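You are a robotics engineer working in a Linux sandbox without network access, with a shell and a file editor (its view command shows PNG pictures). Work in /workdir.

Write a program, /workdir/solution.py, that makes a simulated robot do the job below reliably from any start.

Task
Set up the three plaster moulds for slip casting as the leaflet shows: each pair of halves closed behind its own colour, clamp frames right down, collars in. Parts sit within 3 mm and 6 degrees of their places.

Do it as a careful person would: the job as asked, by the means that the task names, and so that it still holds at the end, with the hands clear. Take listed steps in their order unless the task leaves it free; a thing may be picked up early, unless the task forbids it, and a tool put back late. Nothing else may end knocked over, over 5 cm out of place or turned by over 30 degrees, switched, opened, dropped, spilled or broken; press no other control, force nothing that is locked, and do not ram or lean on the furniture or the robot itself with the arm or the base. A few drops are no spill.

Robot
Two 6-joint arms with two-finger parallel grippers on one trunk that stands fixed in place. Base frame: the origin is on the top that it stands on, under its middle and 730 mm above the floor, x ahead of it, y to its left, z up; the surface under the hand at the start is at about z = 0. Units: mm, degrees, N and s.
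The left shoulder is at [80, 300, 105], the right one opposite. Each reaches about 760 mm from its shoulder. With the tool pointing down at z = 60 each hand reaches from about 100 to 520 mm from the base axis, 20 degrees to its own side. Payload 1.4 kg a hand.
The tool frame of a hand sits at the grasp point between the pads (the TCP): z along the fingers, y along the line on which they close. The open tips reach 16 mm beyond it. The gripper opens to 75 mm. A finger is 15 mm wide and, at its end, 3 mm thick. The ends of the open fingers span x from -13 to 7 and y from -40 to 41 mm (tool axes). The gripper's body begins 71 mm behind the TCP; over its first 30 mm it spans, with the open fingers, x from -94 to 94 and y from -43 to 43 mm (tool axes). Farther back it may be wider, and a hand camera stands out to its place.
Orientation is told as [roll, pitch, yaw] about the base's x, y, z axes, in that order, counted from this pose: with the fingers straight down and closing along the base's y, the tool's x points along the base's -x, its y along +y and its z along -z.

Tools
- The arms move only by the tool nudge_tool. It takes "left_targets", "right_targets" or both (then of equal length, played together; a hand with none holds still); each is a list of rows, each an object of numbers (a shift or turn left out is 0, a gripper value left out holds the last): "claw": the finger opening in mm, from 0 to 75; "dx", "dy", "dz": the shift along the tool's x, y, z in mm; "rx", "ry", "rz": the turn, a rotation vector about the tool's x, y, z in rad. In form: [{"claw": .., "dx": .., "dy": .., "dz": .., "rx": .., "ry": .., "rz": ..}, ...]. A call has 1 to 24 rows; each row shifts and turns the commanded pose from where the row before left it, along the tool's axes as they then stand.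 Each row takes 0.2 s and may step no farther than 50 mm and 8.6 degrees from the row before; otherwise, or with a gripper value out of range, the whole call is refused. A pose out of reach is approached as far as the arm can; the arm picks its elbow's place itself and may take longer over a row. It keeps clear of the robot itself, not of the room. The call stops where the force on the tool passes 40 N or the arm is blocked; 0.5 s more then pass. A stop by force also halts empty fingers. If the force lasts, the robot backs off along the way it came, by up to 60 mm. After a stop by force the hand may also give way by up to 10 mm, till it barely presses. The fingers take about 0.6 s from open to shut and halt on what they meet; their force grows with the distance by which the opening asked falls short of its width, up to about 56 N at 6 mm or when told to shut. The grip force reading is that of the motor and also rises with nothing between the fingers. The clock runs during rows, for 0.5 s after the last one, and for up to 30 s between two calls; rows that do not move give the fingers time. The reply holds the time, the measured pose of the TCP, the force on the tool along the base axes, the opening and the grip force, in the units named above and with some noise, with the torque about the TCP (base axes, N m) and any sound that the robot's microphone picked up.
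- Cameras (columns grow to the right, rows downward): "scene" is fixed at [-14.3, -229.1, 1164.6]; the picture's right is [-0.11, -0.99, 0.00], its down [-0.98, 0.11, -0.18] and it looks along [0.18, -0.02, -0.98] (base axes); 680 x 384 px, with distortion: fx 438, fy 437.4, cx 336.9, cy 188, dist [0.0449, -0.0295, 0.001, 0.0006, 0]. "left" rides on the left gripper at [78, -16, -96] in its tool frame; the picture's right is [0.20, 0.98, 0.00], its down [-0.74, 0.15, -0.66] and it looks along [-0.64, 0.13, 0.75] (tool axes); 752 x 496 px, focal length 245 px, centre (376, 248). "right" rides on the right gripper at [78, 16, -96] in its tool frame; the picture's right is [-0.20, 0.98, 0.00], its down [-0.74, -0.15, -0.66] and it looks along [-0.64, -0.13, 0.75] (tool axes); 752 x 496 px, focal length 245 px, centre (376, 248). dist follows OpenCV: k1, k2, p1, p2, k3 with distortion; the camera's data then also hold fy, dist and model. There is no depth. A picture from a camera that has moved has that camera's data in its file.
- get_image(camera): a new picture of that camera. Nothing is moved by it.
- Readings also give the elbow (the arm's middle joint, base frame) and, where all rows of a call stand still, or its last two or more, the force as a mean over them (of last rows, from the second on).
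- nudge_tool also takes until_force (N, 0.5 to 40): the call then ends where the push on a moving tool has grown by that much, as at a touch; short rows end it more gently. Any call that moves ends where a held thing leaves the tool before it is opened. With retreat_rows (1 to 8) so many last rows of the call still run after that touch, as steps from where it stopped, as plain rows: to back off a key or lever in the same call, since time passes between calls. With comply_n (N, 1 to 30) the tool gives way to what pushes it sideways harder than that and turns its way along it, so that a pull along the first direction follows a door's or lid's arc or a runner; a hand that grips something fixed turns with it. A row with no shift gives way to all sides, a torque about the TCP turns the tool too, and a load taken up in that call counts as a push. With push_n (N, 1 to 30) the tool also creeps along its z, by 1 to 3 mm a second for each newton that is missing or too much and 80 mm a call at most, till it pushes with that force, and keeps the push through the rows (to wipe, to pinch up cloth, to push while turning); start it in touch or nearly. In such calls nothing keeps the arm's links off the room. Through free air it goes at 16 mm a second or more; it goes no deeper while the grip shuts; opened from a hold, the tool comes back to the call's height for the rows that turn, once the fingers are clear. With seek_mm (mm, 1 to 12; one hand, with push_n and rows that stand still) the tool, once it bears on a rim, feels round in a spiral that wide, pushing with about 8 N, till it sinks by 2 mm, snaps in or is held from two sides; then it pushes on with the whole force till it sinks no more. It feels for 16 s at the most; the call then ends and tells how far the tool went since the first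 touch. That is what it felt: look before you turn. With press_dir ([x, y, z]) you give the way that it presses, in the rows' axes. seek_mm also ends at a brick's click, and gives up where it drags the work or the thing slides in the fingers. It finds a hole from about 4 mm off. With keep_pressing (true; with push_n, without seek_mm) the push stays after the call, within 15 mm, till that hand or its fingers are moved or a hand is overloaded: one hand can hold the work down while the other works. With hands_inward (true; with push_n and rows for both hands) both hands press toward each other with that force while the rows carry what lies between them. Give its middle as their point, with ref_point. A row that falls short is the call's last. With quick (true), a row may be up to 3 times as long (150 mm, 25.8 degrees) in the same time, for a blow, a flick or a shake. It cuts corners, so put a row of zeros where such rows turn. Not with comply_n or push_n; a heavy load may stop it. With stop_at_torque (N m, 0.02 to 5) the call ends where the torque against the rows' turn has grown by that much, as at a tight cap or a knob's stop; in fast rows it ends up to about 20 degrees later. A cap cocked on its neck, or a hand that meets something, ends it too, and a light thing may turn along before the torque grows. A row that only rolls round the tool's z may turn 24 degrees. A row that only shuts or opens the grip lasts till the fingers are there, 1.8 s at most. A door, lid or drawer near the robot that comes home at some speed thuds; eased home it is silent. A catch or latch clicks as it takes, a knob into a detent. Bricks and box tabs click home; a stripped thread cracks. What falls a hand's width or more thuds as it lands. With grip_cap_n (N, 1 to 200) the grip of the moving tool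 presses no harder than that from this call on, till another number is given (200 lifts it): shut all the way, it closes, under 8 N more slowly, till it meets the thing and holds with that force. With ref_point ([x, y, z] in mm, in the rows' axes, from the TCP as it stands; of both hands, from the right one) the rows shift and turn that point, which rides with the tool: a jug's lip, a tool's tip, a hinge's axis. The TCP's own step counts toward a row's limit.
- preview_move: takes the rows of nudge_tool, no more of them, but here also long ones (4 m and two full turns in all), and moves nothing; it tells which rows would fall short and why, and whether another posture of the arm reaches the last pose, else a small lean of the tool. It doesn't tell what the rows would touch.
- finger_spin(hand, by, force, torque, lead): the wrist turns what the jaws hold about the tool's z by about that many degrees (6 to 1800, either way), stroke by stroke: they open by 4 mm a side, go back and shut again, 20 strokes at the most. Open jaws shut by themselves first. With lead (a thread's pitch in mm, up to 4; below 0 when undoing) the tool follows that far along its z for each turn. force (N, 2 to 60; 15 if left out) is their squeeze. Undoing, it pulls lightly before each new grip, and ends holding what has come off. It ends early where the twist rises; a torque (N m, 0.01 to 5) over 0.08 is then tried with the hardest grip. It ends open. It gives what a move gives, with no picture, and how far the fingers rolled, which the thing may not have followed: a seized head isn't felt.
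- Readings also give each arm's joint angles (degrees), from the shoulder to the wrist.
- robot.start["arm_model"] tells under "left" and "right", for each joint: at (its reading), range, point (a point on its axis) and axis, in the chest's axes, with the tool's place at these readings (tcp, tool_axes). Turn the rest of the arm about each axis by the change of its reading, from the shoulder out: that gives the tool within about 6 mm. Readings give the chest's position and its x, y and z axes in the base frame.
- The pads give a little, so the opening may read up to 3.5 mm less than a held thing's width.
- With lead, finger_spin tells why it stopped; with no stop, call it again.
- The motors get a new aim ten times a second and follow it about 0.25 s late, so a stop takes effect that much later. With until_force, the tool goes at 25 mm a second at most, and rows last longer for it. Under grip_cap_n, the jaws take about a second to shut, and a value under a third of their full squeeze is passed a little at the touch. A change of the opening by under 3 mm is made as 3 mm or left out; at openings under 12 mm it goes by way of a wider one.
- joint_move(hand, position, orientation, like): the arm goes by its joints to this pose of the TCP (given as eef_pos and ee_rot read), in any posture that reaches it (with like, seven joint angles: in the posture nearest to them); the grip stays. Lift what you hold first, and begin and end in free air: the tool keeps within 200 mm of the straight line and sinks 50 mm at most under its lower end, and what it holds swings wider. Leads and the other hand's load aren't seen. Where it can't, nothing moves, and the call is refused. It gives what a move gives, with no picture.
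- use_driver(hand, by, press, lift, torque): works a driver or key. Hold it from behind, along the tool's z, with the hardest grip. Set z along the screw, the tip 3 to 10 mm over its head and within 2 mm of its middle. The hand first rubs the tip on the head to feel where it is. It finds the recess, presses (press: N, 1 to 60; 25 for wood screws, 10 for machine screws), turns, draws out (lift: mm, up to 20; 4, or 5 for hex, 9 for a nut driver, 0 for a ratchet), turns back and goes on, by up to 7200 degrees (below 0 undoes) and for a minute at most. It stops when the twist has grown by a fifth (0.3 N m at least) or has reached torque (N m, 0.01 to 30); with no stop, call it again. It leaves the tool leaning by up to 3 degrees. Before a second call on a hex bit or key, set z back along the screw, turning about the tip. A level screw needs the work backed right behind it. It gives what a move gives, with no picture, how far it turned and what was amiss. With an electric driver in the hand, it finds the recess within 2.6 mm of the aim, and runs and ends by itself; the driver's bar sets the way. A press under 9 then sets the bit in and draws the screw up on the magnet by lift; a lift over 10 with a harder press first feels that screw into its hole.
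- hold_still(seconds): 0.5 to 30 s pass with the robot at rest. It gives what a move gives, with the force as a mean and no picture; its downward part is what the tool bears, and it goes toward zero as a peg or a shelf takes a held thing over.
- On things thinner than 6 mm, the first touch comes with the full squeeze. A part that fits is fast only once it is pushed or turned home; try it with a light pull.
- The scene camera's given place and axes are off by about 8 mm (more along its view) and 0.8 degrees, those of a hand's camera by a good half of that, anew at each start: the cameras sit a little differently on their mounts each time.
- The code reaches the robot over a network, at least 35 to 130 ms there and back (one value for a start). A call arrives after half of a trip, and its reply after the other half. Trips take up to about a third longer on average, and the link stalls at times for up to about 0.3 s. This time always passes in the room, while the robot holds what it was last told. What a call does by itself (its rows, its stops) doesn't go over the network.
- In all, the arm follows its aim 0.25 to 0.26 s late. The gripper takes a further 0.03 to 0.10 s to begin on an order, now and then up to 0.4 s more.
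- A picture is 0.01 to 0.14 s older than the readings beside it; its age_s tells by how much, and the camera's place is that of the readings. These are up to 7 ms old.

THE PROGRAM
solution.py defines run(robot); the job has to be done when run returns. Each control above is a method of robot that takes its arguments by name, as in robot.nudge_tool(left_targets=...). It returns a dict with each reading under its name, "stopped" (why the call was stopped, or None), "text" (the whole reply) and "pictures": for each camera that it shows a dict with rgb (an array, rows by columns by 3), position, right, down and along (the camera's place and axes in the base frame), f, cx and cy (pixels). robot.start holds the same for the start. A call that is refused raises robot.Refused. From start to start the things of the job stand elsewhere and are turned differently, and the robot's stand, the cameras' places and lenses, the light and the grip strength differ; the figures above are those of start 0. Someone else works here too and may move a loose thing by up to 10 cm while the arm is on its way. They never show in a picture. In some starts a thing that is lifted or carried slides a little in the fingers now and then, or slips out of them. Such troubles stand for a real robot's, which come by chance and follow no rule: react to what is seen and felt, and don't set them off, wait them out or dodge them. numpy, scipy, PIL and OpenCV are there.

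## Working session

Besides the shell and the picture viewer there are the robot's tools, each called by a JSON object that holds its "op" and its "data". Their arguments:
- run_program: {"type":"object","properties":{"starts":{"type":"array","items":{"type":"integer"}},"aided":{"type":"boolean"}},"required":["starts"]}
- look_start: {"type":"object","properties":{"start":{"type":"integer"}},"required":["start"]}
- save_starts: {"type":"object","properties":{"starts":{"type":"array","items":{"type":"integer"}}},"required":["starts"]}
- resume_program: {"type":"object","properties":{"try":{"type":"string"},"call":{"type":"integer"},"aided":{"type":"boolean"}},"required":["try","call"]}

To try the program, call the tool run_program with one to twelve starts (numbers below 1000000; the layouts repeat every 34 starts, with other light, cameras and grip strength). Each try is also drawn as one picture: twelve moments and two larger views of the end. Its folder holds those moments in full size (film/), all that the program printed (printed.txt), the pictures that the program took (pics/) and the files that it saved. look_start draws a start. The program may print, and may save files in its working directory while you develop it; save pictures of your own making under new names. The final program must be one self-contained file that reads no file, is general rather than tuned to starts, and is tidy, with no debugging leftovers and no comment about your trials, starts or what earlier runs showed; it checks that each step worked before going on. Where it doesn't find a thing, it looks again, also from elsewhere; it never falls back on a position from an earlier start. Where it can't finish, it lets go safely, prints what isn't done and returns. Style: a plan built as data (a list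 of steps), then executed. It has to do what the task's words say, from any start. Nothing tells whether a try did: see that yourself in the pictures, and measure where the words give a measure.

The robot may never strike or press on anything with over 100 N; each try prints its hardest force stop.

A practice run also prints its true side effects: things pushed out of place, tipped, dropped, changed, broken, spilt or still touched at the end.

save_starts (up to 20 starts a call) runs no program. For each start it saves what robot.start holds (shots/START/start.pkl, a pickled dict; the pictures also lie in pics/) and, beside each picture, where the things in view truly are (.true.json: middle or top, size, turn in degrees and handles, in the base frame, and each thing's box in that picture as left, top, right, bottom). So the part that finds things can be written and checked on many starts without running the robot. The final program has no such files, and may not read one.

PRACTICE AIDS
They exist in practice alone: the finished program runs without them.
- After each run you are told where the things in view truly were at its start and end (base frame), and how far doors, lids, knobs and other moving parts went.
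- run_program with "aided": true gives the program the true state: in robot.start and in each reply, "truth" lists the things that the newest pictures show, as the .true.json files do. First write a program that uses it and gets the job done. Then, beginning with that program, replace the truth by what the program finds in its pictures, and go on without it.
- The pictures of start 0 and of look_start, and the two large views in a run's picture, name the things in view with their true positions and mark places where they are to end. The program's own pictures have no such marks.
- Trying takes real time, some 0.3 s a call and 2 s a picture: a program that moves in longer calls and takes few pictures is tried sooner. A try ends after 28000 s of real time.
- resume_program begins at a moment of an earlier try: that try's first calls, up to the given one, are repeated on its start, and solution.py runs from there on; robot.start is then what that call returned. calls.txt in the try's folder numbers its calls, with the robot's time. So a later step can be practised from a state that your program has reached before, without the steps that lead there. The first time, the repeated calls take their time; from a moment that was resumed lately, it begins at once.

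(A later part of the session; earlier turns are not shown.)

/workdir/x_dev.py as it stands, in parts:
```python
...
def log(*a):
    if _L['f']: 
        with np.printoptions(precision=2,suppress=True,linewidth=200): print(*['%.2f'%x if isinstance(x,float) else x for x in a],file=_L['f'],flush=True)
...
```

```bash
cd /workdir; cat src/c_fit.py src/f_find.py | head -420
```

```text
# ---------------------------------------------------------------- fitting shapes to pictures

def blocked(planes, eye, points, margin=0.3):
    """Which of the points a convex body hides from the eye."""
    at_eye = planes[:, :3] @ eye + planes[:, 3] + margin
    at_point = points @ planes[:, :3].T + planes[:, 3] + margin
    with np.errstate(divide="ignore", invalid="ignore"):
        crossing = at_eye / (at_eye - at_point)
    enters = np.where(at_eye > 0, np.where(at_point > 0, 2.0, crossing), 0).max(1)
    leaves = np.where((at_eye <= 0) & (at_point > 0), crossing, 1).min(1)
    return enters < leaves


def visible_edges(shape, eye):
    """Points, tangents and weights of the edges that show from an eye given in the shape's axes."""
    view = unit(eye - shape.points)
    a, b = (view * shape.faces).sum(1), (view * shape.others).sum(1)
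    front, back = np.maximum(a, b), np.minimum(a, b)
    rim = back < 0.0
    keep = (front > 0.12) & (rim | ((back > 0.15) & (shape.weights > 0)))
    points, tangents = shape.points[keep], shape.tangents[keep]
    weights = (np.abs(shape.weights) * np.where(rim, 1, 0.6))[keep]
    for radius, low, high in shape.barrels:
        reach = math.hypot(eye[0], eye[1])
        if reach > radius + 1:
            heights = np.linspace(low + 2, high - 2, 5)
            for turn in math.atan2(eye[1], eye[0]) + np.array([-1, 1]) * math.acos(radius / reach):
                points = np.vstack([points, [(radius * math.cos(turn), radius * math.sin(turn), z) for z in heights]])
                tangents, weights = np.vstack([tangents, np.tile(Z, (5, 1))]), np.r_[weights, np.ones(5)]
    hidden = np.zeros(len(points), bool)
    for planes in shape.planes:
        hidden |= blocked(planes, eye, points)
    return points[~hidden], tangents[~hidden], weights[~hidden]


def disc(radius):
    return cv2.getStructuringElement(cv2.MORPH_ELLIPSE, (2 * radius + 1, 2 * radius + 1))


PAD = 48
FINE = 64                         # pictures are kept as whole numbers, in this many steps to a grey level


class Picture:
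    def __init__(self, data):
        self.rgb = np.asarray(data["rgb"]) if "KEEP" in globals() else None  #DEV
        self.smooth = cv2.GaussianBlur(np.asarray(data["rgb"], np.int16) * FINE, (0, 0), 0.7)
        self.f, self.middle = data["f"], np.array([data["cx"], data["cy"]]) - 0.5
        self.size = np.array(self.smooth.shape[1::-1])
        u, _, vt = np.linalg.svd(np.column_stack([data["right"], data["down"], data["along"]]))
        self.camera = pose(data["position"], u @ vt)
        self.free = np.ones(self.smooth.shape[:2], bool)
        self.responses = None

    def painted(self, solids, seen, grow=0):
        """A mask of where convex solids show."""
        mask = np.zeros(self.free.shape, np.uint8)
        for corners in solids:
            there = apply(seen, corners)
            if there[:, 2].min() > 5:
                outline = cv2.convexHull(self.pixels(there).clip(-9000, 9000).astype(np.float32))
                cv2.fillConvexPoly(mask, (outline * 8).round().astype(np.int32), 1, shift=3)
        if grow:
            mask = cv2.dilate(mask, disc(grow))
        return mask > 0

    def edge_maps(self):
        """For eight directions, how clearly an edge with that normal passes near each pixel."""
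        if self.responses is None:
            image = cv2.GaussianBlur(self.smooth.astype(np.float32) / FINE, (0, 0), 0.7)
            gx, gy = (cv2.Sobel(image, -1, *order, scale=1 / 8) for order in ((1, 0), (0, 1)))
            add = np.ones((1, 3), np.float32)
            xx, xy, yy = (cv2.transform(a, add) for a in (gx * gx, gx * gy, gy * gy))
            least = 1.2 + 0.003 * cv2.transform(image, add)
            strength = np.clip((np.sqrt(xx + yy) / least - 1) / 2.5, 0, 1) * self.free
            maps = []
            for turn in np.arange(8) * math.pi / 8:
                c, s = math.cos(turn), math.sin(turn)
                share = (c * c * xx + 2 * c * s * xy + s * s * yy) / (xx + yy + 1e-6)
                share *= share
                maps.append(cv2.GaussianBlur(strength * share * share, (0, 0), 1.0))
            maps = 127 * np.array(maps)
            self.responses = np.pad((maps - 0.6 * maps.mean(0)).round().astype(np.int8), ((0, 0), (PAD, PAD), (PAD, PAD)))
        return self.responses

    def slide(self, shape, seen, reach, hiders=(), most=140):
        """Slides the shape's outline over the picture; gives the best score and the pose that goes with it."""
        _, pixels, normals, weights = self.edges(shape, seen, hiders)
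        if len(pixels) < 12:
            return 0.0, seen
        every = 1 + len(pixels) // most
        pixels, normals, weights = pixels[::every], normals[::every], weights[::every].astype(np.float32)
        reach = int(min(reach, PAD))
        kinds = np.round(np.arctan2(normals[:, 1], normals[:, 0]) / (math.pi / 8)).astype(int) % 8
        cells = pixels.round().astype(int) + PAD - reach
        windows = np.lib.stride_tricks.sliding_window_view(self.edge_maps(), (2 * reach + 1,) * 2, (1, 2))
        scores = np.tensordot(weights / weights.sum() / 127, windows[kinds, cells[:, 1], cells[:, 0]], 1)
        row, column = np.unravel_index(scores.argmax(), scores.shape)
        middle = pixels.mean(0)
        before, after = self.rays(np.array([middle, middle + (column - reach, row - reach)]))
        depth = apply(seen, shape.centre)[2]
        return float(scores[row, column]), shifted(seen, (after - before) * depth)

    def rays(self, pixels):
        return np.column_stack([(pixels - self.middle) / self.f, np.ones(len(pixels))])

    def pixels(self, points):
        """Where points, given in the camera's axes, show."""
        return self.f * points[:, :2] / np.maximum(points[:, 2:], 1.0) + self.middle

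    def shows(self, pixels):
        inside = ((pixels > 3) & (pixels < self.size - 4)).all(1)
        cells = np.where(inside[:, None], pixels, 0).round().astype(int)
        return inside & self.free[cells[:, 1], cells[:, 0]]

    def edges(self, shape, seen, hiders=()):
        """The model's edge points (own axes) with their pixels, image normals and weights."""
        points, tangents, weights = visible_edges(shape, inv(seen)[:3, 3])
        there = apply(seen, points)
        pixels = self.pixels(there)
        keep = self.shows(pixels) & (there[:, 2] > 20)
        for other, place in hiders:
            back = inv(place)
            for planes in other.planes:
                keep &= ~blocked(planes, back[:3, 3], apply(back, there), 0.5)
        along = self.pixels(apply(seen, points + tangents)) - pixels
        weights = weights * np.minimum(1, np.linalg.norm(along, axis=1) * shape.spacing / 3)
        normals = unit(along[:, ::-1] * (1, -1))
        return points[keep], pixels[keep], normals[keep], weights[keep]

    def search(self, pixels, normals, reach, count=3):
        """The strongest steps in colour across each edge point: offsets in pixels and strengths from 0 to 1."""
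        steps = np.arange(-reach - 2, reach + 3)
        profile = 0
        for side in (-1.3, 0, 1.3):
            at = (pixels + side * normals[:, ::-1] * (1, -1))[:, None] + steps[:, None] * normals[:, None]
            profile = profile + cv2.remap(self.smooth, at.astype(np.float32), None, cv2.INTER_CUBIC,
                                          borderMode=cv2.BORDER_REPLICATE) / (3 * FINE)
        slope = np.linalg.norm(profile[:, 2:] - profile[:, :-2], axis=2) / 2
        before, here, after = slope[:, :-2], slope[:, 1:-1], slope[:, 2:]
        least = 1.5 + 0.012 * profile[:, 2:-2].mean(2)
        peaks = np.where((here > before) & (here >= after) & (here > least), here, 0)
        where = steps[2:-2] + (before - after) / np.minimum(2 * (before - 2 * here + after), -1e-6)
        best = np.argsort(-peaks, axis=1)[:, :count]
        peaks, least, where = (np.take_along_axis(a, best, 1) for a in (peaks, least, where))
        strength = np.clip((peaks - least) / (3 * least), 0, 1) * np.sqrt(peaks / np.maximum(peaks[:, :1], 1e-6))
        return np.where(peaks > 0, where, 0), strength

    def slopes(self, points, seen, normals):
        """How far each point moves along its image normal for a step of the pose in the camera's axes."""
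        there = apply(seen, points)
        scale = self.f / there[:, 2:]
        pull = np.column_stack([normals, -(normals * there[:, :2]).sum(1) / there[:, 2]]) * scale
        return np.hstack([pull, np.cross(there - seen[:3, 3], pull)])


@dataclass
class Fit:
    seen: np.ndarray          # the thing's pose in the camera's axes
    info: np.ndarray          # how sharply the picture alone fixes that pose
    pull: np.ndarray          # the picture's pull away from it, where a prior held it back
    support: float            # the share of its visible edges that were found
    length: float             # the weight of its visible edges


def fit_shape(picture, shape, seen, prior=None, hiders=(), reaches=(6, 4, 2, 2)):
    """Moves a pose until the shape's edges lie on the picture's. The prior is (pose, information)."""
    anchor, stiffness = prior or (seen, np.diag([1 / 30 ** 2] * 3 + [1 / (20 * DEG) ** 2] * 3))
    for reach in reaches:
        points, pixels, normals, weights = picture.edges(shape, seen, hiders)
        if len(points) < 8:
            return Fit(seen, np.zeros((6, 6)), np.zeros(6), 0.0, 0.0)
        where, strength = picture.search(pixels, normals, reach)
        for width in (0.6 * reach, 0.4 * reach, 0.3 * reach):
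            moved = ((picture.pixels(apply(seen, points)) - pixels) * normals).sum(1)
            gaps = where - moved[:, None]
            belief = strength * np.exp(-0.5 * (gaps / width) ** 2)
            choice = belief.argmax(1)[:, None]
            gaps, belief = np.take_along_axis(gaps, choice, 1)[:, 0], np.take_along_axis(belief, choice, 1)[:, 0]
            slopes = picture.slopes(points, seen, normals)
            weighted = slopes.T * (belief * weights / max(1.0, 0.3 * reach) ** 2)
            info, pull = weighted @ slopes, weighted @ gaps
            step = np.linalg.solve(info + stiffness, pull + stiffness @ offset(seen, anchor))
            seen = stepped(seen, step)
    found = np.sqrt(strength) * np.exp(-0.5 * ((where - moved[:, None]) / 0.9) ** 2)
    return Fit(seen, info, pull - info @ step, float(found.max(1) @ weights / weights.sum()), float(weights.sum()))


def track(picture, shape, seen, doubt, hiders=()):
    """Fits a shape near where it is expected; doubt is the covariance of that pose."""
    points, pixels, normals, _ = picture.edges(shape, seen, hiders)
    if len(points) < 8:
        return fit_shape(picture, shape, seen, hiders=hiders, reaches=(2,))
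    slopes = picture.slopes(points, seen, normals)
    bends = slopes - normals @ np.linalg.lstsq(normals, slopes, rcond=0.05)[0]
    sway, bend = (math.sqrt(((s @ doubt) * s).sum(1).mean()) for s in (slopes, bends))
    prior, start = (seen, np.linalg.inv(2 * doubt)), seen
    if sway > 1.2:
        count = int(min(bend ** 2 * 1.5, 60))
        steps = np.random.default_rng(0).multivariate_normal(np.zeros(6), doubt, count)
        across = np.diag([1.0, 1.0, 0, 0, 0, 0]) * (shape.radius < 100)
        tries = [picture.slide(shape, stepped(seen, step - across @ step), 3 + 4 * sway, hiders)
                 for step in [np.zeros(6), *steps]]
        start = max(tries, key=lambda t: t[0])[1]
    reaches = (3, 2, 2) if bend < 0.8 else (5, 3, 2, 2) if bend < 2 else (8, 6, 4, 3, 2, 2)
    return fit_shape(picture, shape, start, prior, hiders, reaches)


def find_mount(picture, hand, opening, given):
    """The camera's true pose on its hand, from where the fingers show; given is its nominal pose."""
    shape, seen = finger_shape(hand, opening), inv(given)
    prior = seen, np.diag([1 / 5.0 ** 2] * 3 + [1 / (0.3 * DEG) ** 2] * 3)
    tries = [picture.slide(shape, shifted(seen, depth * Z), 26) for depth in range(-15, 16, 3)]
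    fit = fit_shape(picture, shape, max(tries, key=lambda t: t[0])[1], prior, reaches=(5, 3, 2, 2))
    return inv(fit.seen)


# ---------------------------------------------------------------- finding things

CELL = 4.0
CORNER, EXTENT = np.array([-80.0, -840.0]), np.array([200, 420])
GRID = CORNER + CELL * np.moveaxis(np.indices(EXTENT), 0, -1)


def robot_solids(linkage, q):
    """Solids around an arm's links."""
    points = linkage.chain(q)[0]
    knots = np.vstack([np.linspace(a, b, 4, endpoint=False) for a, b in zip(points, points[1:])] + [points[-1]])
    ball = drum([(22, -38), (42, -14), (42, 14), (22, 38)], 8)
    return [np.vstack([a + ball, b + ball]) for a, b in zip(knots, knots[1:])]


def base_solids(linkage):
    return [linkage.base + drum([(46, 0), (46, 130)]), linkage.base + box((-38, 38), (-102, 102), (0, 5))]


MAST = [drum([(22, z)]) - X * (z - 100) / 4.5 for z in range(100, 500, 50)]
TRUNK = [drum([(52, 0), (52, 40), (36, 115)])] + [np.vstack(pair) for pair in zip(MAST, MAST[1:])]


# Tests on a pixel's log ratios of green to red and of blue to green, and on its brightness.
COLOURS = {"white": lambda a, b, light: (a > -0.15) & (a < 0.1) & (b > -0.2) & (b < 0.08) & (light > 60),
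           "dark": lambda a, b, light: (a > -0.05) & (a < 0.2) & (b > -0.03) & (b < 0.25) & (light < 125),
           "orange": lambda a, b, light: (a < -0.38) & (b < -0.5),
           "red": lambda a, b, light: (a < -0.4) & (b > -0.5) & (a - b < -0.12),
           "green": lambda a, b, light: (a > 0.03) & (a - b > 0.4),
           "blue": lambda a, b, light: (a > 0.05) & (b > 0.15) & (a + b > 0.3),
           "brown": lambda a, b, light: (a < -0.15) & (a > -0.4) & (b < -0.08) & (a - b < 0.08),
           "wood": lambda a, b, light: (a > -0.32) & (b < -0.2) & (a - b > 0.11)}


class View(Picture):
    """A hand camera's picture, with the state that the robot was in."""

    def __init__(self, arm, data, others=()):
        super().__init__(data)
        self.hand, self.linkage, self.mount, self.q, self.lash = arm.hand, arm.linkage, arm.mount, arm.q, arm.lash
        self.free = ~self.painted(gripper_solids(arm.opening), inv(self.mount), 3)
        for other in others:
            self.free &= ~self.painted(robot_solids(other.linkage, other.q), inv(self.camera), 4)
            self.free &= ~self.painted(gripper_solids(other.opening), inv(self.camera) @ other.linkage.tool(other.q), 12)
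        self.unexplained = self.free.copy()

    def palette(self):
        """For each pixel, one bit for each of the COLOURS."""
        image = self.smooth.astype(np.float32) / FINE
        red, green, blue = np.moveaxis(np.log(image + 6), 2, 0)
        light = image.max(2)
        shade = np.clip((250 - light) / 150, 0, 1)
        a, b = green - red + 0.15 * shade, blue - green + 0.22 * shade
        return np.packbits([test(a, b, light) for test in COLOURS.values()], 0, "little")[0]

    def coloured(self, colour):
        return self.palette & (1 << list(COLOURS).index(colour)) > 0

    def from_above(self, image, height):
        """The image as it lies on a level plane, over the grid."""
        back = inv(self.camera)
        plane = np.column_stack([back[:3, 1] * CELL, back[:3, 0] * CELL, apply(back, [*CORNER, height])])
        lens = np.array([[self.f, 0, self.middle[0]], [0, self.f, self.middle[1]], [0, 0, 1]])
        warped = cv2.warpPerspective(image.astype(np.uint8), lens @ plane, tuple(EXTENT[::-1].tolist()),
                                     flags=cv2.INTER_NEAREST | cv2.WARP_INVERSE_MAP)
        return warped * (GRID @ back[2, :2] + back[2, 2] * height + back[2, 3] > 20)

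    def likeness(self, shape, fit, hiders=()):
        """How well edges and colours speak for a fit; about 1 for a plain view of the right thing."""
        open_ = self.free.copy()
        for other, seen in hiders:
            if norm(apply(seen, other.centre)) < norm(apply(fit.seen, shape.centre)):
                open_ &= ~self.painted(other.corners, seen)
        body, score = self.painted(shape.corners, fit.seen) & open_, 0.0
        for colour, corners, face in shape.patches:
            if (fit.seen[:3, :3] @ face) @ unit(apply(fit.seen, corners[0])) < -0.15:
                mark = self.painted([corners], fit.seen) & open_
                score += 16 * ((mark & self.coloured(colour)).sum() - 0.35 * mark.sum())
                body &= ~self.painted([corners], fit.seen, 1)
        score += (body & self.coloured(shape.colour)).sum() - 0.3 * body.sum()
        if shape.colour == "white":
            score -= 10 * sum((body & self.coloured(colour)).sum() for colour in POCKETS)
        size = 42 if shape.colour == "white" else shape.radius
        area = (apply(fit.seen, shape.centre)[2] / self.f) ** 2 / (3 * size ** 2)
        return score * area + (fit.support - 0.5) * fit.length * shape.spacing / (4 * size)


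def votes(views, image, height):
    """Over the grid: the share of the views, the near ones first, in which the image is set; and their weight."""
    total = weight = 0
    for view in views:
        nearness = 1 / (1 + (((GRID - view.camera[:2, 3]) ** 2).sum(2) / 280 ** 2) ** 2)
        total = total + nearness * view.from_above(image(view) & view.unexplained, height)
        weight = weight + nearness * view.from_above(view.unexplained, height)
    return (total / (weight + 0.15)).astype(np.float32), weight


def find_board(views):
    """A first guess of the board's pose."""
    share = votes(views, lambda v: v.coloured("brown"), BOARD)[0] - votes(views, lambda v: v.coloured("wood"), BOARD)[0]
    size = np.ptp(BOARD_SHAPE.outline[:, :2], axis=0) / CELL
    sums = cv2.blur(share, tuple(size[::-1].astype(int).tolist()), borderType=cv2.BORDER_CONSTANT)
    return pose([*GRID.reshape(-1, 2)[sums.argmax()], 0])


def fit_board(view, seen, doubt):
    """Lays the board over the brown in a picture, then onto its edges."""
    rows, columns = np.nonzero(view.free[::9, ::9] & (view.coloured("brown") | view.coloured("wood"))[::9, ::9])
    rays, signs = view.rays(9.0 * np.column_stack([columns, rows])), view.coloured("brown")[9 * rows, 9 * columns] - 0.5
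    chance, stiffness, half = np.random.default_rng(0), np.linalg.inv(doubt), BOARD_SHAPE.outline.max(0)[:2]

    def worth(step):
        back = inv(stepped(seen, step))
        ways = rays @ back[:3, :3].T
        hits = back[:2, 3] + ways[:, :2] * (back[2, 3] - BOARD) / np.maximum(-ways[:, 2:], 1e-6)
        return signs @ np.clip(0.5 + (half - np.abs(hits)).min(1) / 8, 0, 1) - step @ stiffness @ step / 2

    middle, scatter = np.zeros(6), doubt
    for _ in range(7):
        best = np.array(sorted(chance.multivariate_normal(middle, scatter, 120), key=worth)[-15:])
        middle, scatter = best.mean(0), 0.8 * np.cov(best.T) + 0.2 * scatter
    return fit_shape(view, BOARD_SHAPE, stepped(seen, middle), (seen, stiffness / 2), reaches=(6, 4, 3, 2, 2))


def in_front(view, shape, place, things):
    """Those of the things that may hide a part of the shape, with their poses in the camera."""
    back = inv(view.camera)
    aim = apply(back @ place, shape.centre)
    hiders = []
    for thing in things:
        other = apply(back, thing.centre)
        gap = norm(other - aim * np.clip(other @ aim / (aim @ aim), 0, 1))
        if thing.shape is not BOARD_SHAPE and not thing.absent and gap < shape.radius + thing.shape.radius:
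            hiders.append((thing.shape, back @ thing.pose))
    return hiders


def resting(shape, up, yaw, anchor=None):
    """The pose of a shape that rests on the plane z = 0, one of its axes up and its anchor over the origin."""
    turn = rot(Z * yaw) @ aligning(up, Z)
    middle = turn @ (shape.centre if anchor is None else anchor)
    return pose([-middle[0], -middle[1], -(shape.outline @ turn[2]).min()], turn)


def on_board(board, points):
    """How far inside the board's outline the points lie."""
    return (BOARD_SHAPE.outline.max(0)[:2] - np.abs(apply(inv(board), points)[..., :2])).min(-1)


def inward(board, spot):
    """The direction in which the board lies from its edge nearest to a spot."""
    return unit([on_board(board, spot + way) - on_board(board, spot) for way in (X, Y, Z)])


def grounds(board, spot):
    """The planes that a thing may rest on at a spot: the board, the table, or the slope across the board's edge."""
    depth = on_board(board, spot)
    planes = [pose([*spot[:2], BOARD * (depth > -10)])]
    if -40 < depth < 10:
        planes.append(pose([*spot[:2], min(BOARD, BOARD + 0.2 * depth)], rot(np.cross(inward(board, spot), Z) * 0.2)))
    return planes


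def perches(things, spot, lift):
    """The planes, about so high, on which a fallen thing may lie on top of other things or lean against them."""
    near = [apply(t.pose, shape_points(t.shape)) for t in things if t.shape in PARTS and not t.absent]
    points = np.vstack([[(*spot[:2], 0)], *near])
    if points[np.linalg.norm(points[:, :2] - spot[:2], axis=1) < 45, 2].max() < max(14, lift):
        return []
    level = pose([*spot[:2], BOARD + max(6, lift)])
    return [level] + [level @ pose(turn=rot(turns(2, yaw * DEG) @ X * 0.4)) for yaw in range(0, 360, 60)]


def clearest(views, spot, radius):
    """The views in the order of how well they show a place."""
    def worth(view):
        there = apply(inv(view.camera), spot + drum([(radius, -10), (radius, 20)], 8))
        return (view.shows(view.pixels(there)) & (there[:, 2] > 20)).mean() ** 3 / max(180, norm(there.mean(0))) \
            * (norm(there.mean(0)) < 520)
    return sorted((view for view in views if worth(view) > 1 / 1400), key=worth, reverse=True)


@dataclass(eq=False)
class Guess:
    shape: Shape
    pose: np.ndarray
    doubt: np.ndarray
    ground: float = 0.0       # the height of what it is taken to lie on
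    scores: list = field(default_factory=list)

    def weigh(self, view, things):
        """Fits the guess to one more view."""
        seen, axes = inv(view.camera) @ self.pose, in_axes(view.camera)
        own, hiders = axes @ self.doubt @ axes.T, in_front(view, self.shape, self.pose, things)
        blur = spread(2 + norm(seen[:3, 3]) / 100, 1.5)
        fit = track(view, self.shape, seen, own + blur, hiders)
        self.scores.append(view.likeness(self.shape, fit, hiders))
        if fit.support > 0.5:
            gain = own @ np.linalg.inv(np.eye(6) + fit.info @ (own + blur))
            self.pose = stepped(self.pose, axes.T @ gain @ (fit.pull - fit.info @ offset(fit.seen, seen)))
```

```bash
cd /workdir; cat src/c_fit.py src/f_find.py | tail -n +421; cat x_dev.py x_cap.py common.py vw.py
```

```text
            self.doubt = axes.T @ (own - gain @ fit.info @ own) @ axes

    @property
    def score(self):
        lowest = apply(self.pose, self.shape.outline)[:, 2].min()
        misfit = max(0, -4.5 - lowest, lowest - 4.5 - max(BOARD, 1.3 * self.ground))
        return sum(self.scores) / (len(self.scores) + 0.5) - misfit / 20

    def overlaps(self, things):
        inner = apply(self.pose, self.shape.centre + 0.6 * (self.shape.outline - self.shape.centre))
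        return any((apply(inv(t.pose), inner) @ planes[:, :3].T + planes[:, 3]).max(1).min() < -3
                   for t in things if not t.absent and t.shape is not BOARD_SHAPE for planes in t.shape.planes)


def identify(everything, spot, planes, ways, things):
    """The likeliest things at a spot. Each way (a shape, its axis that is up, its point at the spot) is tried."""
    views, tried = clearest(everything, spot, 35), []
    large = ways[0][0] is BED_SHAPE
    doubt = spread((7, 7, 5), 3 if large else 6)
    for view in views[:2]:
        back, near, starts = inv(view.camera), in_front(view, FOOT_SHAPE, pose(spot), things), []
        reach = 4 + 26 * view.f / max(100, apply(back, spot)[2])
        for (shape, up, anchor), ground in itertools.product(ways, planes[:1] if large else planes):
            span = 360 / len(shape.twins) if abs(up[2]) > 0.99 else 360
            tries = [view.slide(shape, back @ ground @ resting(shape, up, yaw * DEG, anchor), reach, near)
                     for yaw in np.arange(0, span, 4 if large else 12)]
            scores = np.array([score for score, _ in tries])
            peaks = np.flatnonzero((scores >= np.roll(scores, 1)) & (scores >= np.roll(scores, -1)))
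            for rank, i in enumerate(peaks[np.argsort(-scores[peaks])][:3]):
                head_start = 0.1 * (rank == 0 and abs(up[2]) > 0.99)
                starts.append((scores[i] + head_start, Guess(shape, view.camera @ tries[i][1], doubt, ground[2, 3])))
        for _, guess in sorted(starts, key=lambda start: -start[0])[:16]:
            guess.weigh(view, things)
            tried.append(guess)
    for count in (8, 3):
        tried = sorted((g for g in tried if not g.overlaps(things)), key=lambda g: -g.score)[:count]
        if tried:
            views = clearest(everything, apply(tried[0].pose, tried[0].shape.centre), 35)[:5]
        for guess in tried:
            guess.scores, guess.doubt = [], doubt / 2
            for view in views:
                guess.weigh(view, things)
    return sorted(tried, key=lambda g: -g.score)


# What gives a thing away: a colour at a height, the size of its blot, the least share of the views, and the shapes.
CLUES = [("green", 24, 7, 0.1, [BED_SHAPE]), ("blue", 24, 7, 0.1, [BED_SHAPE]),
         *((colour, HEIGHTS[colour] + 6, 7, 0.07, [shape]) for colour, shape in HALF_SHAPES.items()),
         ("white", 24, 12, 0.25, [FOOT_SHAPE, *HALF_SHAPES.values()]),
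         ("orange", 17, 20, 0.08, [FRAME_SHAPE]), ("dark", 22, 11, 0.25, [COLLAR_SHAPE])]
WANTED = {BED_SHAPE: 1, FOOT_SHAPE: 3, FRAME_SHAPE: 3, COLLAR_SHAPE: 3, **dict.fromkeys(HALF_SHAPES.values(), 2)}
PARTS = [*WANTED, *PAIR_SHAPES.values()]
SURE, POSSIBLE = 0.55, 0.4
LIFTS = (0, 22, 45, 75)           # how high over the board a fallen thing is looked for


def ways_to_lie(shapes, colour, fallen):
    """What a blot of colour may be: a mark on an upright thing, or the thing itself in any of its resting poses."""
    ways = []
    for shape in shapes:
        marks = [(shape, Z, corners.mean(0)) for name, corners, _ in shape.patches if name == colour]
        ways += marks[:1] or [(shape, up, None) for up in shape.ups + shape.tumbles * fallen]
    return ways


class Sight:
    """Takes pictures, finds things in them and keeps the world up to date."""

    def __init__(self, robot, world):
        self.robot, self.world = robot, world
        self.board = self.leaflet = None
        self.cloth = np.zeros(EXTENT, np.float32)
        self.fixtures = TRUNK + [solid for arm in world.arms for solid in base_solids(arm.linkage)]

    def snap(self, arm):
        reply = self.robot.get_image(camera=arm.hand)
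        view = View(arm, reply["pictures"][arm.hand], [other for other in self.world.arms if other is not arm])
        view.camera = self.world.camera(view)
        note_view(view, reply)  #DEV
        return view

    def settle(self, views):
        """Finds the board and the leaflet, and by the board the errors of the arms."""
        world = self.world
        self.board = world.add(BOARD_SHAPE, find_board(views), spread((25, 25, 0.1), (0.05, 0.05, 2)))
        for view in views:
            world.advance(view)
            seen, _, doubt = world.sight(view, self.board)
            fit = fit_board(view, seen, doubt)
            if fit.support > 0.5 and fit.length > 20:
                world.observe(view, self.board, fit)
        for view in views:
            self.follow(view)
        guess = Guess(LEAFLET_SHAPE, self.board.pose @ pose(175 * X), spread((12, 25, 3), (0.3, 3, 1)))
        for view in clearest(views, apply(guess.pose, LEAFLET_SHAPE.centre), 60)[:8]:
            guess.weigh(view, [])
        self.leaflet = world.add(LEAFLET_SHAPE, guess.pose, spread(1, 0.1))

    def follow(self, view, first=(), hiders=()):
        """Fits the known things to a view; gives the fits of those that should show in it."""
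        world, fits = self.world, {}
        world.advance(view)
        view.camera = world.camera(view)
        for thing in sorted(world.things, key=lambda t: (t not in first, t.shape.radius < 100,
                                                         norm(t.centre - view.camera[:3, 3]))):
            if thing.absent or thing is self.leaflet or norm(thing.centre - view.camera[:3, 3]) > 380 + thing.shape.radius:
                continue
            seen, _, doubt = world.sight(view, thing)
            near = [*in_front(view, thing.shape, thing.pose, set(world.things) - {thing}), *hiders]
            if view.edges(thing.shape, seen, near)[3].sum() < 25:
                continue
            fits[thing] = fit = track(view, thing.shape, seen, doubt, near)
            if fit.support > 0.6:
                world.observe(view, thing, fit)
                view.camera, thing.misses = world.camera(view), 0
            elif fit.support < 0.35 and fit.length * thing.shape.spacing > 4 * thing.shape.radius:
                thing.misses += 1
        log_view(view, fits, hiders)  #DEV
        return fits

    def sway(self, bed):
        """How a bed that juts out over the board's edge may rock on it, as a doubt of its pose."""
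        pockets = apply(bed.pose, [(x, 0, 0) for x in POCKETS.values()])
        depths = on_board(self.board.pose, pockets)
        way = inward(self.board.pose, pockets[depths.argmin()])
        pivot = pockets[depths.argmin()] - way * depths.min()
        step = lever(bed.pose[:3, 3] - pivot) @ np.r_[0, 0, 0, np.cross(way, Z)] * 1.5 * DEG
        return np.outer(step, step) * (depths.min() < 12 and depths.max() > -60)

    def seeds(self, views, colour, height, size, least):
        """Spots where the views agree on a colour that no known thing accounts for, the clearest first."""
        share = cv2.GaussianBlur(votes(views, lambda v: v.coloured(colour), height)[0], (0, 0), size / CELL)
        peaks = (share == cv2.dilate(share, np.ones((11, 11), np.uint8))) & (share > least)
        spots = np.column_stack([GRID[peaks], np.full(peaks.sum(), height)])[np.argsort(-share[peaks])]
        behind = apply(inv(self.leaflet.pose), spots)
        return spots[(spots[:, 0] > -45) & (spots[:, 0] < 640) & (on_board(self.board.pose, spots) > -260)
                     & ((behind[:, 0] < -5) | (np.abs(behind[:, 1]) > 235))]

    def account(self, views, things):
        """Masks what is known already; of the bed only its marks, since something may lie on it."""
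        solids = [apply(thing.pose, corners) for thing in things if thing is not self.board and not thing.absent
                  for corners in ([patch[1] for patch in thing.shape.patches] if thing.shape is BED_SHAPE
                                  else thing.shape.corners)]
        for view in views:
            view.unexplained = view.free & ~view.painted(self.fixtures + solids, inv(view.camera), 3)

    def discover(self, views, wanted, fallen, thorough):
        """Guesses for the things that are wanted (a count for each shape), the surest first."""
        found = []
        for lift, (colour, height, size, least, shapes) in itertools.product([None, *LIFTS * thorough], CLUES):
            shapes, tried = [shape for shape in shapes if wanted.get(shape)], []
            for _ in range(2 if lift is not None else 24 if len(shapes) > 1 else 9):
                if all(sum(g.shape is shape and g.score > SURE for g in found) >= wanted[shape] for shape in shapes):
                    break
                things = self.world.things + [Thing(g.shape, g.pose, None) for g in found if g.score > SURE or not fallen]
                self.account(views, things)
                spots = ((spot, grounds(self.board.pose, spot) if lift is None else perches(things, spot, lift))
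                         for spot in self.seeds(views, colour, height + (lift or 0), size, least)
                         if all(norm(spot - other) > 20 for other in tried))
                spot, planes = next(((spot, planes) for spot, planes in spots if planes), (None, None))
                if spot is None:
                    break
                best = [guess for guess in identify(views, spot, planes, ways_to_lie(shapes, colour, fallen), things)[:1]
                        if guess.score > (SURE if colour in POCKETS else POSSIBLE)]
                found += best
                if fallen or not best:
                    tried.append(spot)
        return sorted(found, key=lambda g: -g.score)

    def missing(self):
        counts = {shape: count - sum(t.shape.parts.count(shape) for t in self.world.things if not t.lost)
                  for shape, count in WANTED.items()}
        return {shape: count for shape, count in counts.items() if count}

    def seat(self, shape, place):
        """The pose and its doubt; a thing that lies level on the board or on the table is set down on it."""
        up = shape.up(place)
        level = pose(place[:3, 3], aligning(place[:3, :3] @ up, Z) @ place[:3, :3])
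        corners = apply(level, shape.outline)
        lowest = corners[:, 2].min()
        depths = on_board(self.board.pose, corners[corners[:, 2] < lowest + 1])
        if angle(place[:3, :3] @ up, Z) * shape.radius < 4.5 + 2 * (shape is COLLAR_SHAPE) and (
                depths.mean() > 6 or depths.max() < -3):
            ground = BOARD * (depths.mean() > 0)
            if abs(lowest - ground) < 8:
                return shifted(level, (ground - lowest) * Z), spread((6, 6, 0.4), (0.3, 0.3, 3))
        return place, spread((6, 6, 5), 3)

    def take_stock(self, views, least=POSSIBLE, fallen=False, thorough=False):
        """Looks for what is missing in the views, and enters what it finds in the world."""
        world, found = self.world, []
        for guess in self.discover(views, self.missing(), fallen, thorough):
            if guess.shape in self.missing() and guess.score > least and not (fallen and guess.overlaps(found)):
                lost = [thing for thing in world.things if thing.lost and thing.shape is guess.shape]
                found.append(min(lost, key=lambda t: norm(t.pose[:3, 3] - guess.pose[:3, 3])) if lost
                             else world.add(guess.shape, guess.pose, guess.doubt))
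                world.put(found[-1], guess.pose, guess.doubt)
        for _ in range(2 if found else 0):
            for thing in found:
                world.put(thing, *self.seat(thing.shape, thing.pose))
            for view in views:
                self.follow(view)

    def clutter(self, views):
        """Over the grid, the height of the red cloth that lies about, carved from its outlines."""
        self.account(views, self.world.things)
        blots = {}
        for view in views:
            red = view.coloured("red") & view.unexplained
            warm = cv2.morphologyEx((red | view.coloured("orange") & view.unexplained).astype(np.uint8),
                                    cv2.MORPH_CLOSE, np.ones((7, 7), np.uint8))
            count, labels = cv2.connectedComponents(warm)
            blots[view] = np.zeros_like(warm)
            for label in np.flatnonzero(np.bincount(labels[red], minlength=count) > 400):
                cv2.fillConvexPoly(blots[view], cv2.convexHull(np.argwhere((labels == label) & red)[:, ::-1]), 1)
        heights = np.zeros(EXTENT, np.float32)
        for height in range(10, 170, 10):
            share, weight = votes(views, lambda v: blots[v] > 0, height)
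            heights[(share * (weight + 0.15) > 0.7 * weight) & (weight > 0.15) & (heights == height - 10)] = height
        heights = cv2.morphologyEx(heights, cv2.MORPH_OPEN, disc(3))
        count, labels = cv2.connectedComponents((heights > 0).astype(np.uint8))
        heap = (np.bincount(labels[heights > 70], minlength=count) > 60)[labels] & (heights > 0)
        return heap * np.minimum(heights, 30 + 2.5 * CELL * cv2.distanceTransform(heap.astype(np.uint8), cv2.DIST_L2, 5))
import pickle as _pk, time as _tm, traceback as _tb
_L=dict(f=None,views=[],n=0,scenes=[],drives=[],cap=globals().get('CAP',1750))
def show(e): return '['+' '.join('%.1f'%v for v in np.asarray(e)*[1,1,1,57.3,57.3,57.3])+']'
def log(*a):
    if _L['f']: 
        with np.printoptions(precision=2,suppress=True,linewidth=200): print(*['%.2f'%x if isinstance(x,float) else x for x in a],file=_L['f'],flush=True)
def log_drive(paths,count,r):
    import re
    t=' | '.join(l for l in r.get('text','').splitlines() if l.strip() and not re.match(r'(left_|right_|clock|chest|left joints|right joints)',l))
    if r['clock']>_L.get('cap',1e9): raise RuntimeError('clock cap')
    for a in paths:
        log('  drive',a.hand[0],count,'t%.1f'%r['clock'],'F',np.round(a.force).astype(int),'w%.1f'%a.opening,'behind',(a.behind/DEG).round(1),'h',a.heading.astype(int),t[:400] if t!=_L.get('t') else '');_L['t']=t
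        _L['drives'].append(dict(hand=a.hand,q=a.q,behind=a.behind,aim=a.aim.copy(),friction=a.friction.copy(),heading=a.heading,text=r.get('text'),clock=r['clock']))
def note_view(v,r=None):
    v.n=_L['n'];_L['n']+=1
    if r and r.get('truth'): _L.setdefault('truth',{})[v.n]=r['truth']
def log_view(v,fits,hiders):
    if not _L['f']: return
    _L['views'].append(dict(n=v.n,hand=v.hand,q=v.q,lash=v.lash,camera=v.camera,mount=v.mount,fits=[(t.shape.name,f.seen,f.support,f.length,inv(v.camera)@t.pose) for t,f in fits.items()],load=[(s.name,T) for s,T in hiders]))
    if v.n>21: log('look',v.n,' '.join('%s:%d'%(t.shape.name.replace(' half','')[:5],100*f.support) for t,f in list(fits.items())[:7]))
def log_scene(job,say=1):
    _L['scenes'].append(dict(n=_L['n'],things=[(t.shape.name,t.pose) for t in job.world.things if not t.absent],H=job.sight.cloth if say else None,errors={k:v.copy() for k,v in job.world.errors.items()}))
    if say: log('== SCENE missing',[s.name for s in job.sight.missing()])
_run=globals().get('run')
def run(robot):
    _L['f']=open('log.txt','w');t0=_tm.process_time()
    try: _run(robot)
    except Exception: log('== CRASH',_tb.format_exc());print('CRASH')
    finally:
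        log('== END cpu',_tm.process_time()-t0);_pk.dump(dict(views=_L['views'],scenes=_L['scenes'],drives=_L['drives'],truth=_L.get('truth'),start={k:v for k,v in robot.start.items() if k!='pictures'}),open('log.pkl','wb'))
CAP=1900
exec(open('/workdir/dev.py').read())
def mk(name):
    if 'half' in name: return HALF_SHAPES[{'short':'red','mediu':'green','tall ':'blue'}[name[:5]]]
    return {'casting bed':BED_SHAPE,'mould foot':FOOT_SHAPE,'clamp frame':FRAME_SHAPE,'pouring collar':COLLAR_SHAPE,'mould parts board':BOARD_SHAPE}.get(name)
def tpose(t,s):
    c=s.centre.copy()
    if 'half' in t['name']: c[0]=-12.5
    R=rot(Z*(t['yaw']+(180 if 'half' in t['name'] else 90 if 'board' in t['name'] else 0))*DEG)
    return pose(np.array(t['centre'])-R@c,R)
class Stub:
    def __init__(s,start): s.start=start
def survey_run(r):
    d=pickle.load(open(r+'/log.pkl','rb'));st=d['start'];st['pictures']={h:loadpic(f'{r}/pics/000_{h}.png') for h in HANDS}
    fs=sorted(glob.glob(r+'/pics/*t.png'))[2:]
    return Stub(st),list(zip(fs,d['log']))
BYNAME={x.name:x for x in [*WANTED,BOARD_SHAPE,LEAFLET_SHAPE,*PAIR_SHAPES.values()]}
class Replay:
    def __init__(s,run):
        s.r=r=glob.glob(f'/workdir/runs/{run}*')[0];s.d=d=pickle.load(open(r+'/log.pkl','rb'));st=d['start'];st['pictures']={h:loadpic(f'{r}/pics/000_{h}.png') for h in HANDS}
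        s.arms=[Arm(Stub(st),h) for h in HANDS];s.V={v['n']:v for v in d['views']}
        s.fs=[f for f in sorted(glob.glob(r+'/pics/*t.png'),key=lambda f:int(os.path.basename(f).split('_')[0])) if not os.path.basename(f).startswith('000')]
    def scene(s,k):
        sc=s.d['scenes'][k];W=World(s.arms);W.errors={h:e.copy() for h,e in sc['errors'].items()};S=Sight(None,W);W.covariance*=0.02
        for n,T in sc['things']: W.add(BYNAME[n],T,spread(1,1))
        S.board,S.leaflet=W.things[:2];S.cloth=s.d['scenes'][0]['H'];return W,S
    def view(s,n,opening=75):
        v=s.V[n];a=s.arms[HANDS.index(v['hand'])];a.q,a.lash,a.opening=v['q'],v['lash'],opening;w=View(a,loadpic(s.fs[n]));w.camera=v['camera'];w.n=n;return w
def desc(shape,T): return '%s(%d,%d,%d up%s)'%(shape.name,*apply(T,shape.centre),T[2,:3].round(2))
# vw.py run n1,n2,.. [radius|full] [cols] [raw]: overlay of logged fits -> v/a.png
import sys
exec(open('/workdir/common.py').read())
r=glob.glob(f'/workdir/runs/{sys.argv[1]}*')[0];d=pickle.load(open(r+'/log.pkl','rb'));fs=[f for f in sorted(glob.glob(r+'/pics/*t.png'),key=lambda f:int(os.path.basename(f).split('_')[0])) if not os.path.basename(f).startswith('000')]
names={x.name:x for x in [*WANTED,BOARD_SHAPE,*PAIR_SHAPES.values()]};V={v['n']:v for v in d['views']};ims=[];ns=[int(x) for x in sys.argv[2].split(',')]
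R=sys.argv[3] if len(sys.argv)>3 else '110';cols=int(sys.argv[4]) if len(sys.argv)>4 else 2;mode=sys.argv[5] if len(sys.argv)>5 else 'fit'
for n in ns:
    v=V[n];p=Picture(loadpic(fs[n]));items=[(names[f[0]],f[4] if mode=='post' else f[1]) for f in v['fits']]+[(names[a],T) for a,T in v['load']]
    if R=='full': x0,y0,x1,y1=0,0,752,496;sc=1400/cols/752
    else:
        c=p.pixels(apply(inv(v['mount']),[[0,0,22]]))[0];k=int(R);x0,y0=(c-k).astype(int);x1,y1=x0+2*k,y0+2*k;sc=1400/cols/2/k
    im=np.array(Image.fromarray(p.rgb).crop((x0,y0,x1,y1)).resize((round((x1-x0)*sc),round((y1-y0)*sc)),Image.BICUBIC))
    for i,(s,T) in enumerate(items if mode!='raw' else []):
        for q in p.edges(s,T,[it for j,it in enumerate(items) if j!=i and it[0] is not BOARD_SHAPE])[1]:
            cv2.circle(im,tuple(np.round(((q-(x0,y0)+0.5)*sc-0.5)*4).astype(int).tolist()),5 if sc>1.5 else 2,(255,0,255) if i>=len(v['fits']) else (0,255,255),-1,cv2.LINE_AA,2)
    ims.append(np.ascontiguousarray(im[::-1,::-1]))
sheet(ims,'/workdir/v/a.png',cols,[str(n) for n in ns])
```

```bash
cd /workdir; export OMP_NUM_THREADS=1 OPENBLAS_NUM_THREADS=1; cat sg.sh lg.sh; python - <<'E'
import pickle
d=pickle.load(open('runs/018_start57/log.pkl','rb'))
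t=d['truth'];k=sorted(t)[100];print(len(t));
for x in t[k][:6]: print(x)
E
grep "==" runs/018_start57/log.txt | cut -c1-150 | head -90
```

```text
#!/bin/bash
# sg.sh run pattern k [maxlines] [skip]: the placement ending with the k-th line matching pattern
f=$(ls -d /workdir/runs/$1*)/log.txt
e=$(grep -n "== .*$2" $f | sed -n "$3p" | cut -d: -f1)
s=$(head -$e $f | grep -n "^travel" | tail -1 | cut -d: -f1)
sed -n "$s,${e}p" $f | awk '/^steer/{sub(/^steer/,"S");st=$0;next} /^dip/{st=$0;next} /drive/{match($0,/F \[[^]]*\]/);F=substr($0,RSTART,RLENGTH); if($0~/stopped|reach/)F=F" STOP"; next} /^look/{print $2,st,F,ld,$3;st="";ld="";next} /^load/{ld="L"$2;next} /^confirm|^travel/{next} {print "   "$0}' | sed -e 's/  */ /g' -e 's/\[ /[/g' -e 's/0\. /0 /g' -e 's/-0\.0\b/0/g' -e 's/\b0\.0\b/0/g' | cut -c1-130 | tail -n +${5:-1} | head -${4:-40}
#!/bin/bash
# lg.sh run a b [regex-to-drop]
sed -n "$2,$3p" /workdir/runs/$1*/log.txt | grep -v "${4:-^confirm\|^load}" | sed -e 's/  */ /g' -e 's/\[ /[/g' -e 's/ behind.*h \[[-0-9 ]*\]//' -e 's/0\. /0 /g' -e 's/np.float64//' -e 's/array//g' | cut -c1-${5:-200}
396
{'name': 'casting bed', 'centre': [163.0, 29.0, 16.0], 'size': [320.0, 90.0, 18.0], 'yaw': 81.0, 'tilt': 5, 'foot_top_z': [0.0, 31.0]}
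{'name': 'mould foot', 'centre': [158.0, 29.0, 29.0], 'size': [56.0, 56.0, 23.0], 'yaw': 171.0, 'tilt': 5, 'foot_top_z': [14.0, 43.0]}
{'name': 'short mould half', 'centre': [137.0, -89.0, 56.0], 'size': [31.0, 56.0, 46.0], 'yaw': -100.0, 'tilt': 5, 'foot_top_z': [31.0, 82.0]}
{'name': 'short mould half', 'centre': [380.0, -243.0, 32.0], 'size': [31.0, 56.0, 46.0], 'yaw': 4.0, 'tilt': 0, 'foot_top_z': [9.0, 55.0]}
{'name': 'clamp frame', 'centre': [255.0, -330.0, 17.0], 'size': [58.0, 58.0, 16.0], 'yaw': -90.0, 'tilt': 0, 'foot_top_z': [9.0, 25.0]}
{'name': 'pouring collar', 'centre': [455.0, 200.0, 22.0], 'size': [42.0, 42.0, 26.0], 'yaw': -90.0, 'tilt': 0, 'foot_top_z': [9.0, 35.0]}
== SCENE missing ['green half']
== DO foot of the red mould right True 0.00 [ 278. -210.   21.] 0 False
== RESULT foot of the red mould [-0.6 0.6 -0.1 0.3 0.4 -0.4] []
== DO foot of the blue mould left True 0.00 [256. 236.  21.] 0 False
== RESULT foot of the blue mould [-0.7 0.6 -0.7 0.2 0.0 0.1] []
== DO foot of the green mould left True 0.00 [190. 376.  23.] 0 False
== RESULT foot of the green mould [-0.2 1.0 -0.5 0.4 0.0 0.1] []
== SCENE missing []
== DO left half of the red mould left True 0.30 [299.  77.  34.] 10 False
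== RESULT left half of the red mould [-2.0 -0.3 0.6 0.5 -0.1 -0.5] []
== DO left half of the blue mould right True 0.40 [ 268. -436.   36.] 10 False
== RESULT left half of the blue mould [-1.0 0.6 -0.5 0.4 0.6 -0.3] []
== DO left half of the green mould left True 0.70 [520. 320.  38.] 10 False
== RESULT left half of the green mould [-0.8 0.9 0.9 0.3 0.2 0.5] []
== DO right half of the red mould right True 0.40 [ 393. -240.   33.] 10 False
== TROUBLE the red half is not where it was
== LOST red half [ 393. -240.   33.]
== SCENE missing []
== DO right half of the red mould right True 0.60 [ 330. -164.   32.] 0 False
== RESULT right half of the red mould [-0.0 -0.8 0.2 -1.5 -0.7 -1.3] ['[-3.6 0.6 0.1 0.1 0.2 -0.4]']
== DO right half of the green mould right False 9.80 [ 425. -442.   16.] 90 False
== DO right half of the green mould left True 5.50 [ 284. -224.   23.] 40 False
== TROUBLE there is no free way
== LOST green half [ 282. -224.   98.]
== SCENE missing []
== DO right half of the green mould right False 8.60 [ 279. -245.   24.] 50 False
== SLID [-0.1 0.2 -0.3 -0.2 1.1 0.2]
== SLID [-9.0 -0.2 3.7 0.2 -5.4 -0.1]
== DO right half of the green mould left True 1.30 [369.  -1.  38.] 10 False
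== RESULT right half of the green mould [1.0 1.2 -0.1 0.5 -0.8 0.4] ['[-0.9 -0.1 -0.0 -0.0 -0.2 0.6]']
== DO right half of the blue mould left False 11.80 [317. 453.  20.] 90 False
== DO right half of the blue mould left False 7.70 [313. 478.  14.] 50 False
== DO right half of the blue mould right True 0.40 [283.  56.  44.] 10 False
== RESULT right half of the blue mould [1.6 -0.2 -0.7 -1.0 -0.2 -2.0] ['[-1.1 1.5 -0.0 0.4 0.1 -0.8]']
== DO closed pair of the red mould right True 0.10 [147. -77.  56.] 0 False
== SLID [-3.0 0.1 5.7 -0.2 0.5 0.1]
== RESULT closed pair of the red mould [-0.4 2.3 2.5 -1.2 0.6 -0.6] []
== DO closed pair of the blue mould left True 0.50 [162.  29.  71.] 10 False
== SLID [-2.6 -0.6 5.7 0.6 0.5 -0.1]
== RESULT closed pair of the blue mould [0.0 0.2 -0.1 -0.3 -0.3 -0.5] []
== DO closed pair of the green mould left True 0.40 [177. 132.  65.] 0 False
== RESULT closed pair of the green mould [-0.3 -0.2 0.4 -0.4 0.2 0.1] []
== DO frame of the red mould right True 0.30 [ 468. -236.   16.] 10 False
== SLID [0.4 -0.0 4.9 0.4 -3.7 0.4]
== RESULT frame of the red mould [0.1 0.7 -0.9 -0.3 1.5 0.7] ['[-0.6 0.6 0.8 -1.3 0.5 1.1]']
== DO frame of the blue mould right True 1.00 [ 270. -331.   16.] 10 False
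== RESULT frame of the blue mould [-0.0 1.7 -1.8 -0.6 0.7 -0.4] ['[-1.0 1.4 0.3 -1.4 -0.2 0.1]']
== DO frame of the green mould right False 4.70 [ 470. -331.   16.] 0 False
== DO frame of the green mould left True 0.50 [ 287. -113.   17.] 10 False
== RESULT frame of the green mould [1.1 -1.2 -1.4 -0.3 -1.0 0.2] ['[1.9 -0.7 0.3 -0.3 -0.9 -0.2]']
== DO collar of the red mould left True 0.30 [438. 365.  24.] 10 False
== RESULT collar of the red mould [0.5 0.5 1.2 -0.2 -0.1 0.0] ['[0.0 0.0 0.5 -0.9 0.6 1.8]', '[-1.6 1.0 -0.0 0.4 -0.1 1.4]']
== DO collar of the blue mould left True 0.30 [458. 205.  23.] 10 False
== RESULT collar of the blue mould [-2.6 0.8 0.9 -0.3 0.0 0.0] ['[-1.1 1.0 0.3 -0.9 -0.3 0.5]', '[-2.1 1.8 -0.4 -0.0 -0.1 -0.1]']
== SEEN foot of the blue mould [-0.1 0.8 -0.7 -0.1 0.2 -0.0] []
== SEEN closed pair of the blue mould [-1.4 0.6 -0.3 -1.1 0.3 0.4] [0.73, 0.74]
== SEEN frame of the blue mould [-1.6 1.7 -1.3 -0.4 0.6 -0.0] [0.8, 0.78]
== SEEN collar of the blue mould [-2.5 0.5 0.6 -0.4 0.1 0.0] [0.89, 0.77]
== DO collar of the green mould left True 0.30 [457. 280.  24.] 10 False
== RESULT collar of the green mould [0.1 0.4 0.2 -0.2 0.3 -0.0] ['[-0.2 -0.4 0.3 -0.2 -0.9 -0.1]', '[1.5 -0.7 -0.4 0.0 -0.4 -0.2]']
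== SEEN foot of the red mould [0.0 0.9 -0.4 0.3 0.1 0.0] [0.79]
== SEEN closed pair of the red mould [-0.3 -0.6 0.2 -0.9 1.1 1.4] [0.65, 0.61]
== SEEN frame of the red mould [-1.4 0.4 -0.9 0.2 0.6 1.2] [0.82, 0.82]
== SEEN collar of the red mould [-0.1 -0.3 0.6 -0.0 0.2 -0.0] [0.74, 0.88]
== SEEN foot of the blue mould [-0.1 0.8 -0.7 -0.1 0.2 -0.0] []
== SEEN closed pair of the blue mould [-1.2 -0.6 0.5 -1.5 0.1 0.1] [0.69, 0.64]
== SEEN frame of the blue mould [-1.8 1.2 -1.4 -1.2 0.5 -0.2] [0.8, 0.96]
== SEEN collar of the blue mould [-2.8 0.2 0.5 -0.6 0.3 0.0] [0.89, 0.75]
== UNDO collar of the blue mould
== DO collar of the blue mould left True 3.30 [157.  27. 109.] 10 False
== RESULT collar of the blue mould [-2.3 0.6 1.0 0.0 -0.3 -0.0] ['[-0.2 1.2 -0.3 -0.4 -0.9 0.2]', '[-2.5 1.6 -1.0 -0.3 -0.1 0.1]']
== SEEN foot of the blue mould [-0.1 0.8 -0.7 -0.1 0.2 -0.0] []
== SEEN closed pair of the blue mould [-0.3 -0.0 -1.0 -1.0 -0.6 0.6] [0.71, 0.63]
== SEEN frame of the blue mould [-2.2 1.3 -1.9 -0.6 0.5 0.3] [0.81, 0.92]
== SEEN collar of the blue mould [-3.0 -0.0 0.3 -0.1 -0.3 0.0] [0.92, 0.77]
== SEEN foot of the blue mould [-0.1 0.8 -0.7 -0.1 0.2 -0.0] []
== SEEN closed pair of the blue mould [-1.1 -0.9 -0.8 -1.7 0.1 0.2] [0.75, 0.61]
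== SEEN frame of the blue mould [-2.3 1.3 -2.0 -1.3 1.2 -0.2] [0.77, 0.95]
== SEEN collar of the blue mould [-3.2 -0.0 0.3 -0.6 0.1 -0.0] [0.89, 0.73]
== UNDO collar of the blue mould
== DO collar of the blue mould left True 3.30 [157.  26. 108.] 10 False
== RESULT collar of the blue mould [0.8 1.0 0.8 -0.0 -0.0 -0.0] ['[0.7 0.5 -0.6 -0.4 -1.0 0.1]', '[-2.0 1.1 -1.0 -0.3 0.2 -0.0]']
== SEEN foot of the blue mould [-0.1 0.8 -0.7 -0.1 0.2 -0.0] [0.45]
== SEEN closed pair of the blue mould [1.8 0.8 0.3 -0.2 -1.4 -0.1] [0.83, 0.54]
== SEEN frame of the blue mould [-0.9 1.2 -0.4 -0.1 -0.1 -0.1] [0.75, 0.84]
== SEEN collar of the blue mould [0.9 1.0 0.5 0.1 -0.3 -0.0] [0.92, 0.77]
== SEEN foot of the green mould [0.2 1.1 -0.4 0.2 -0.4 -0.1] [0.67]
== SEEN closed pair of the green mould [0.3 -0.7 0.2 -0.1 -0.3 -0.1] [0.75, 0.8]
== SEEN frame of the green mould [1.5 -0.7 -0.6 0.4 -0.0 -0.0] [0.87, 0.83]
== SEEN collar of the green mould [0.7 0.2 0.7 0.1 0.0 0.0] [0.83, 0.84]
```

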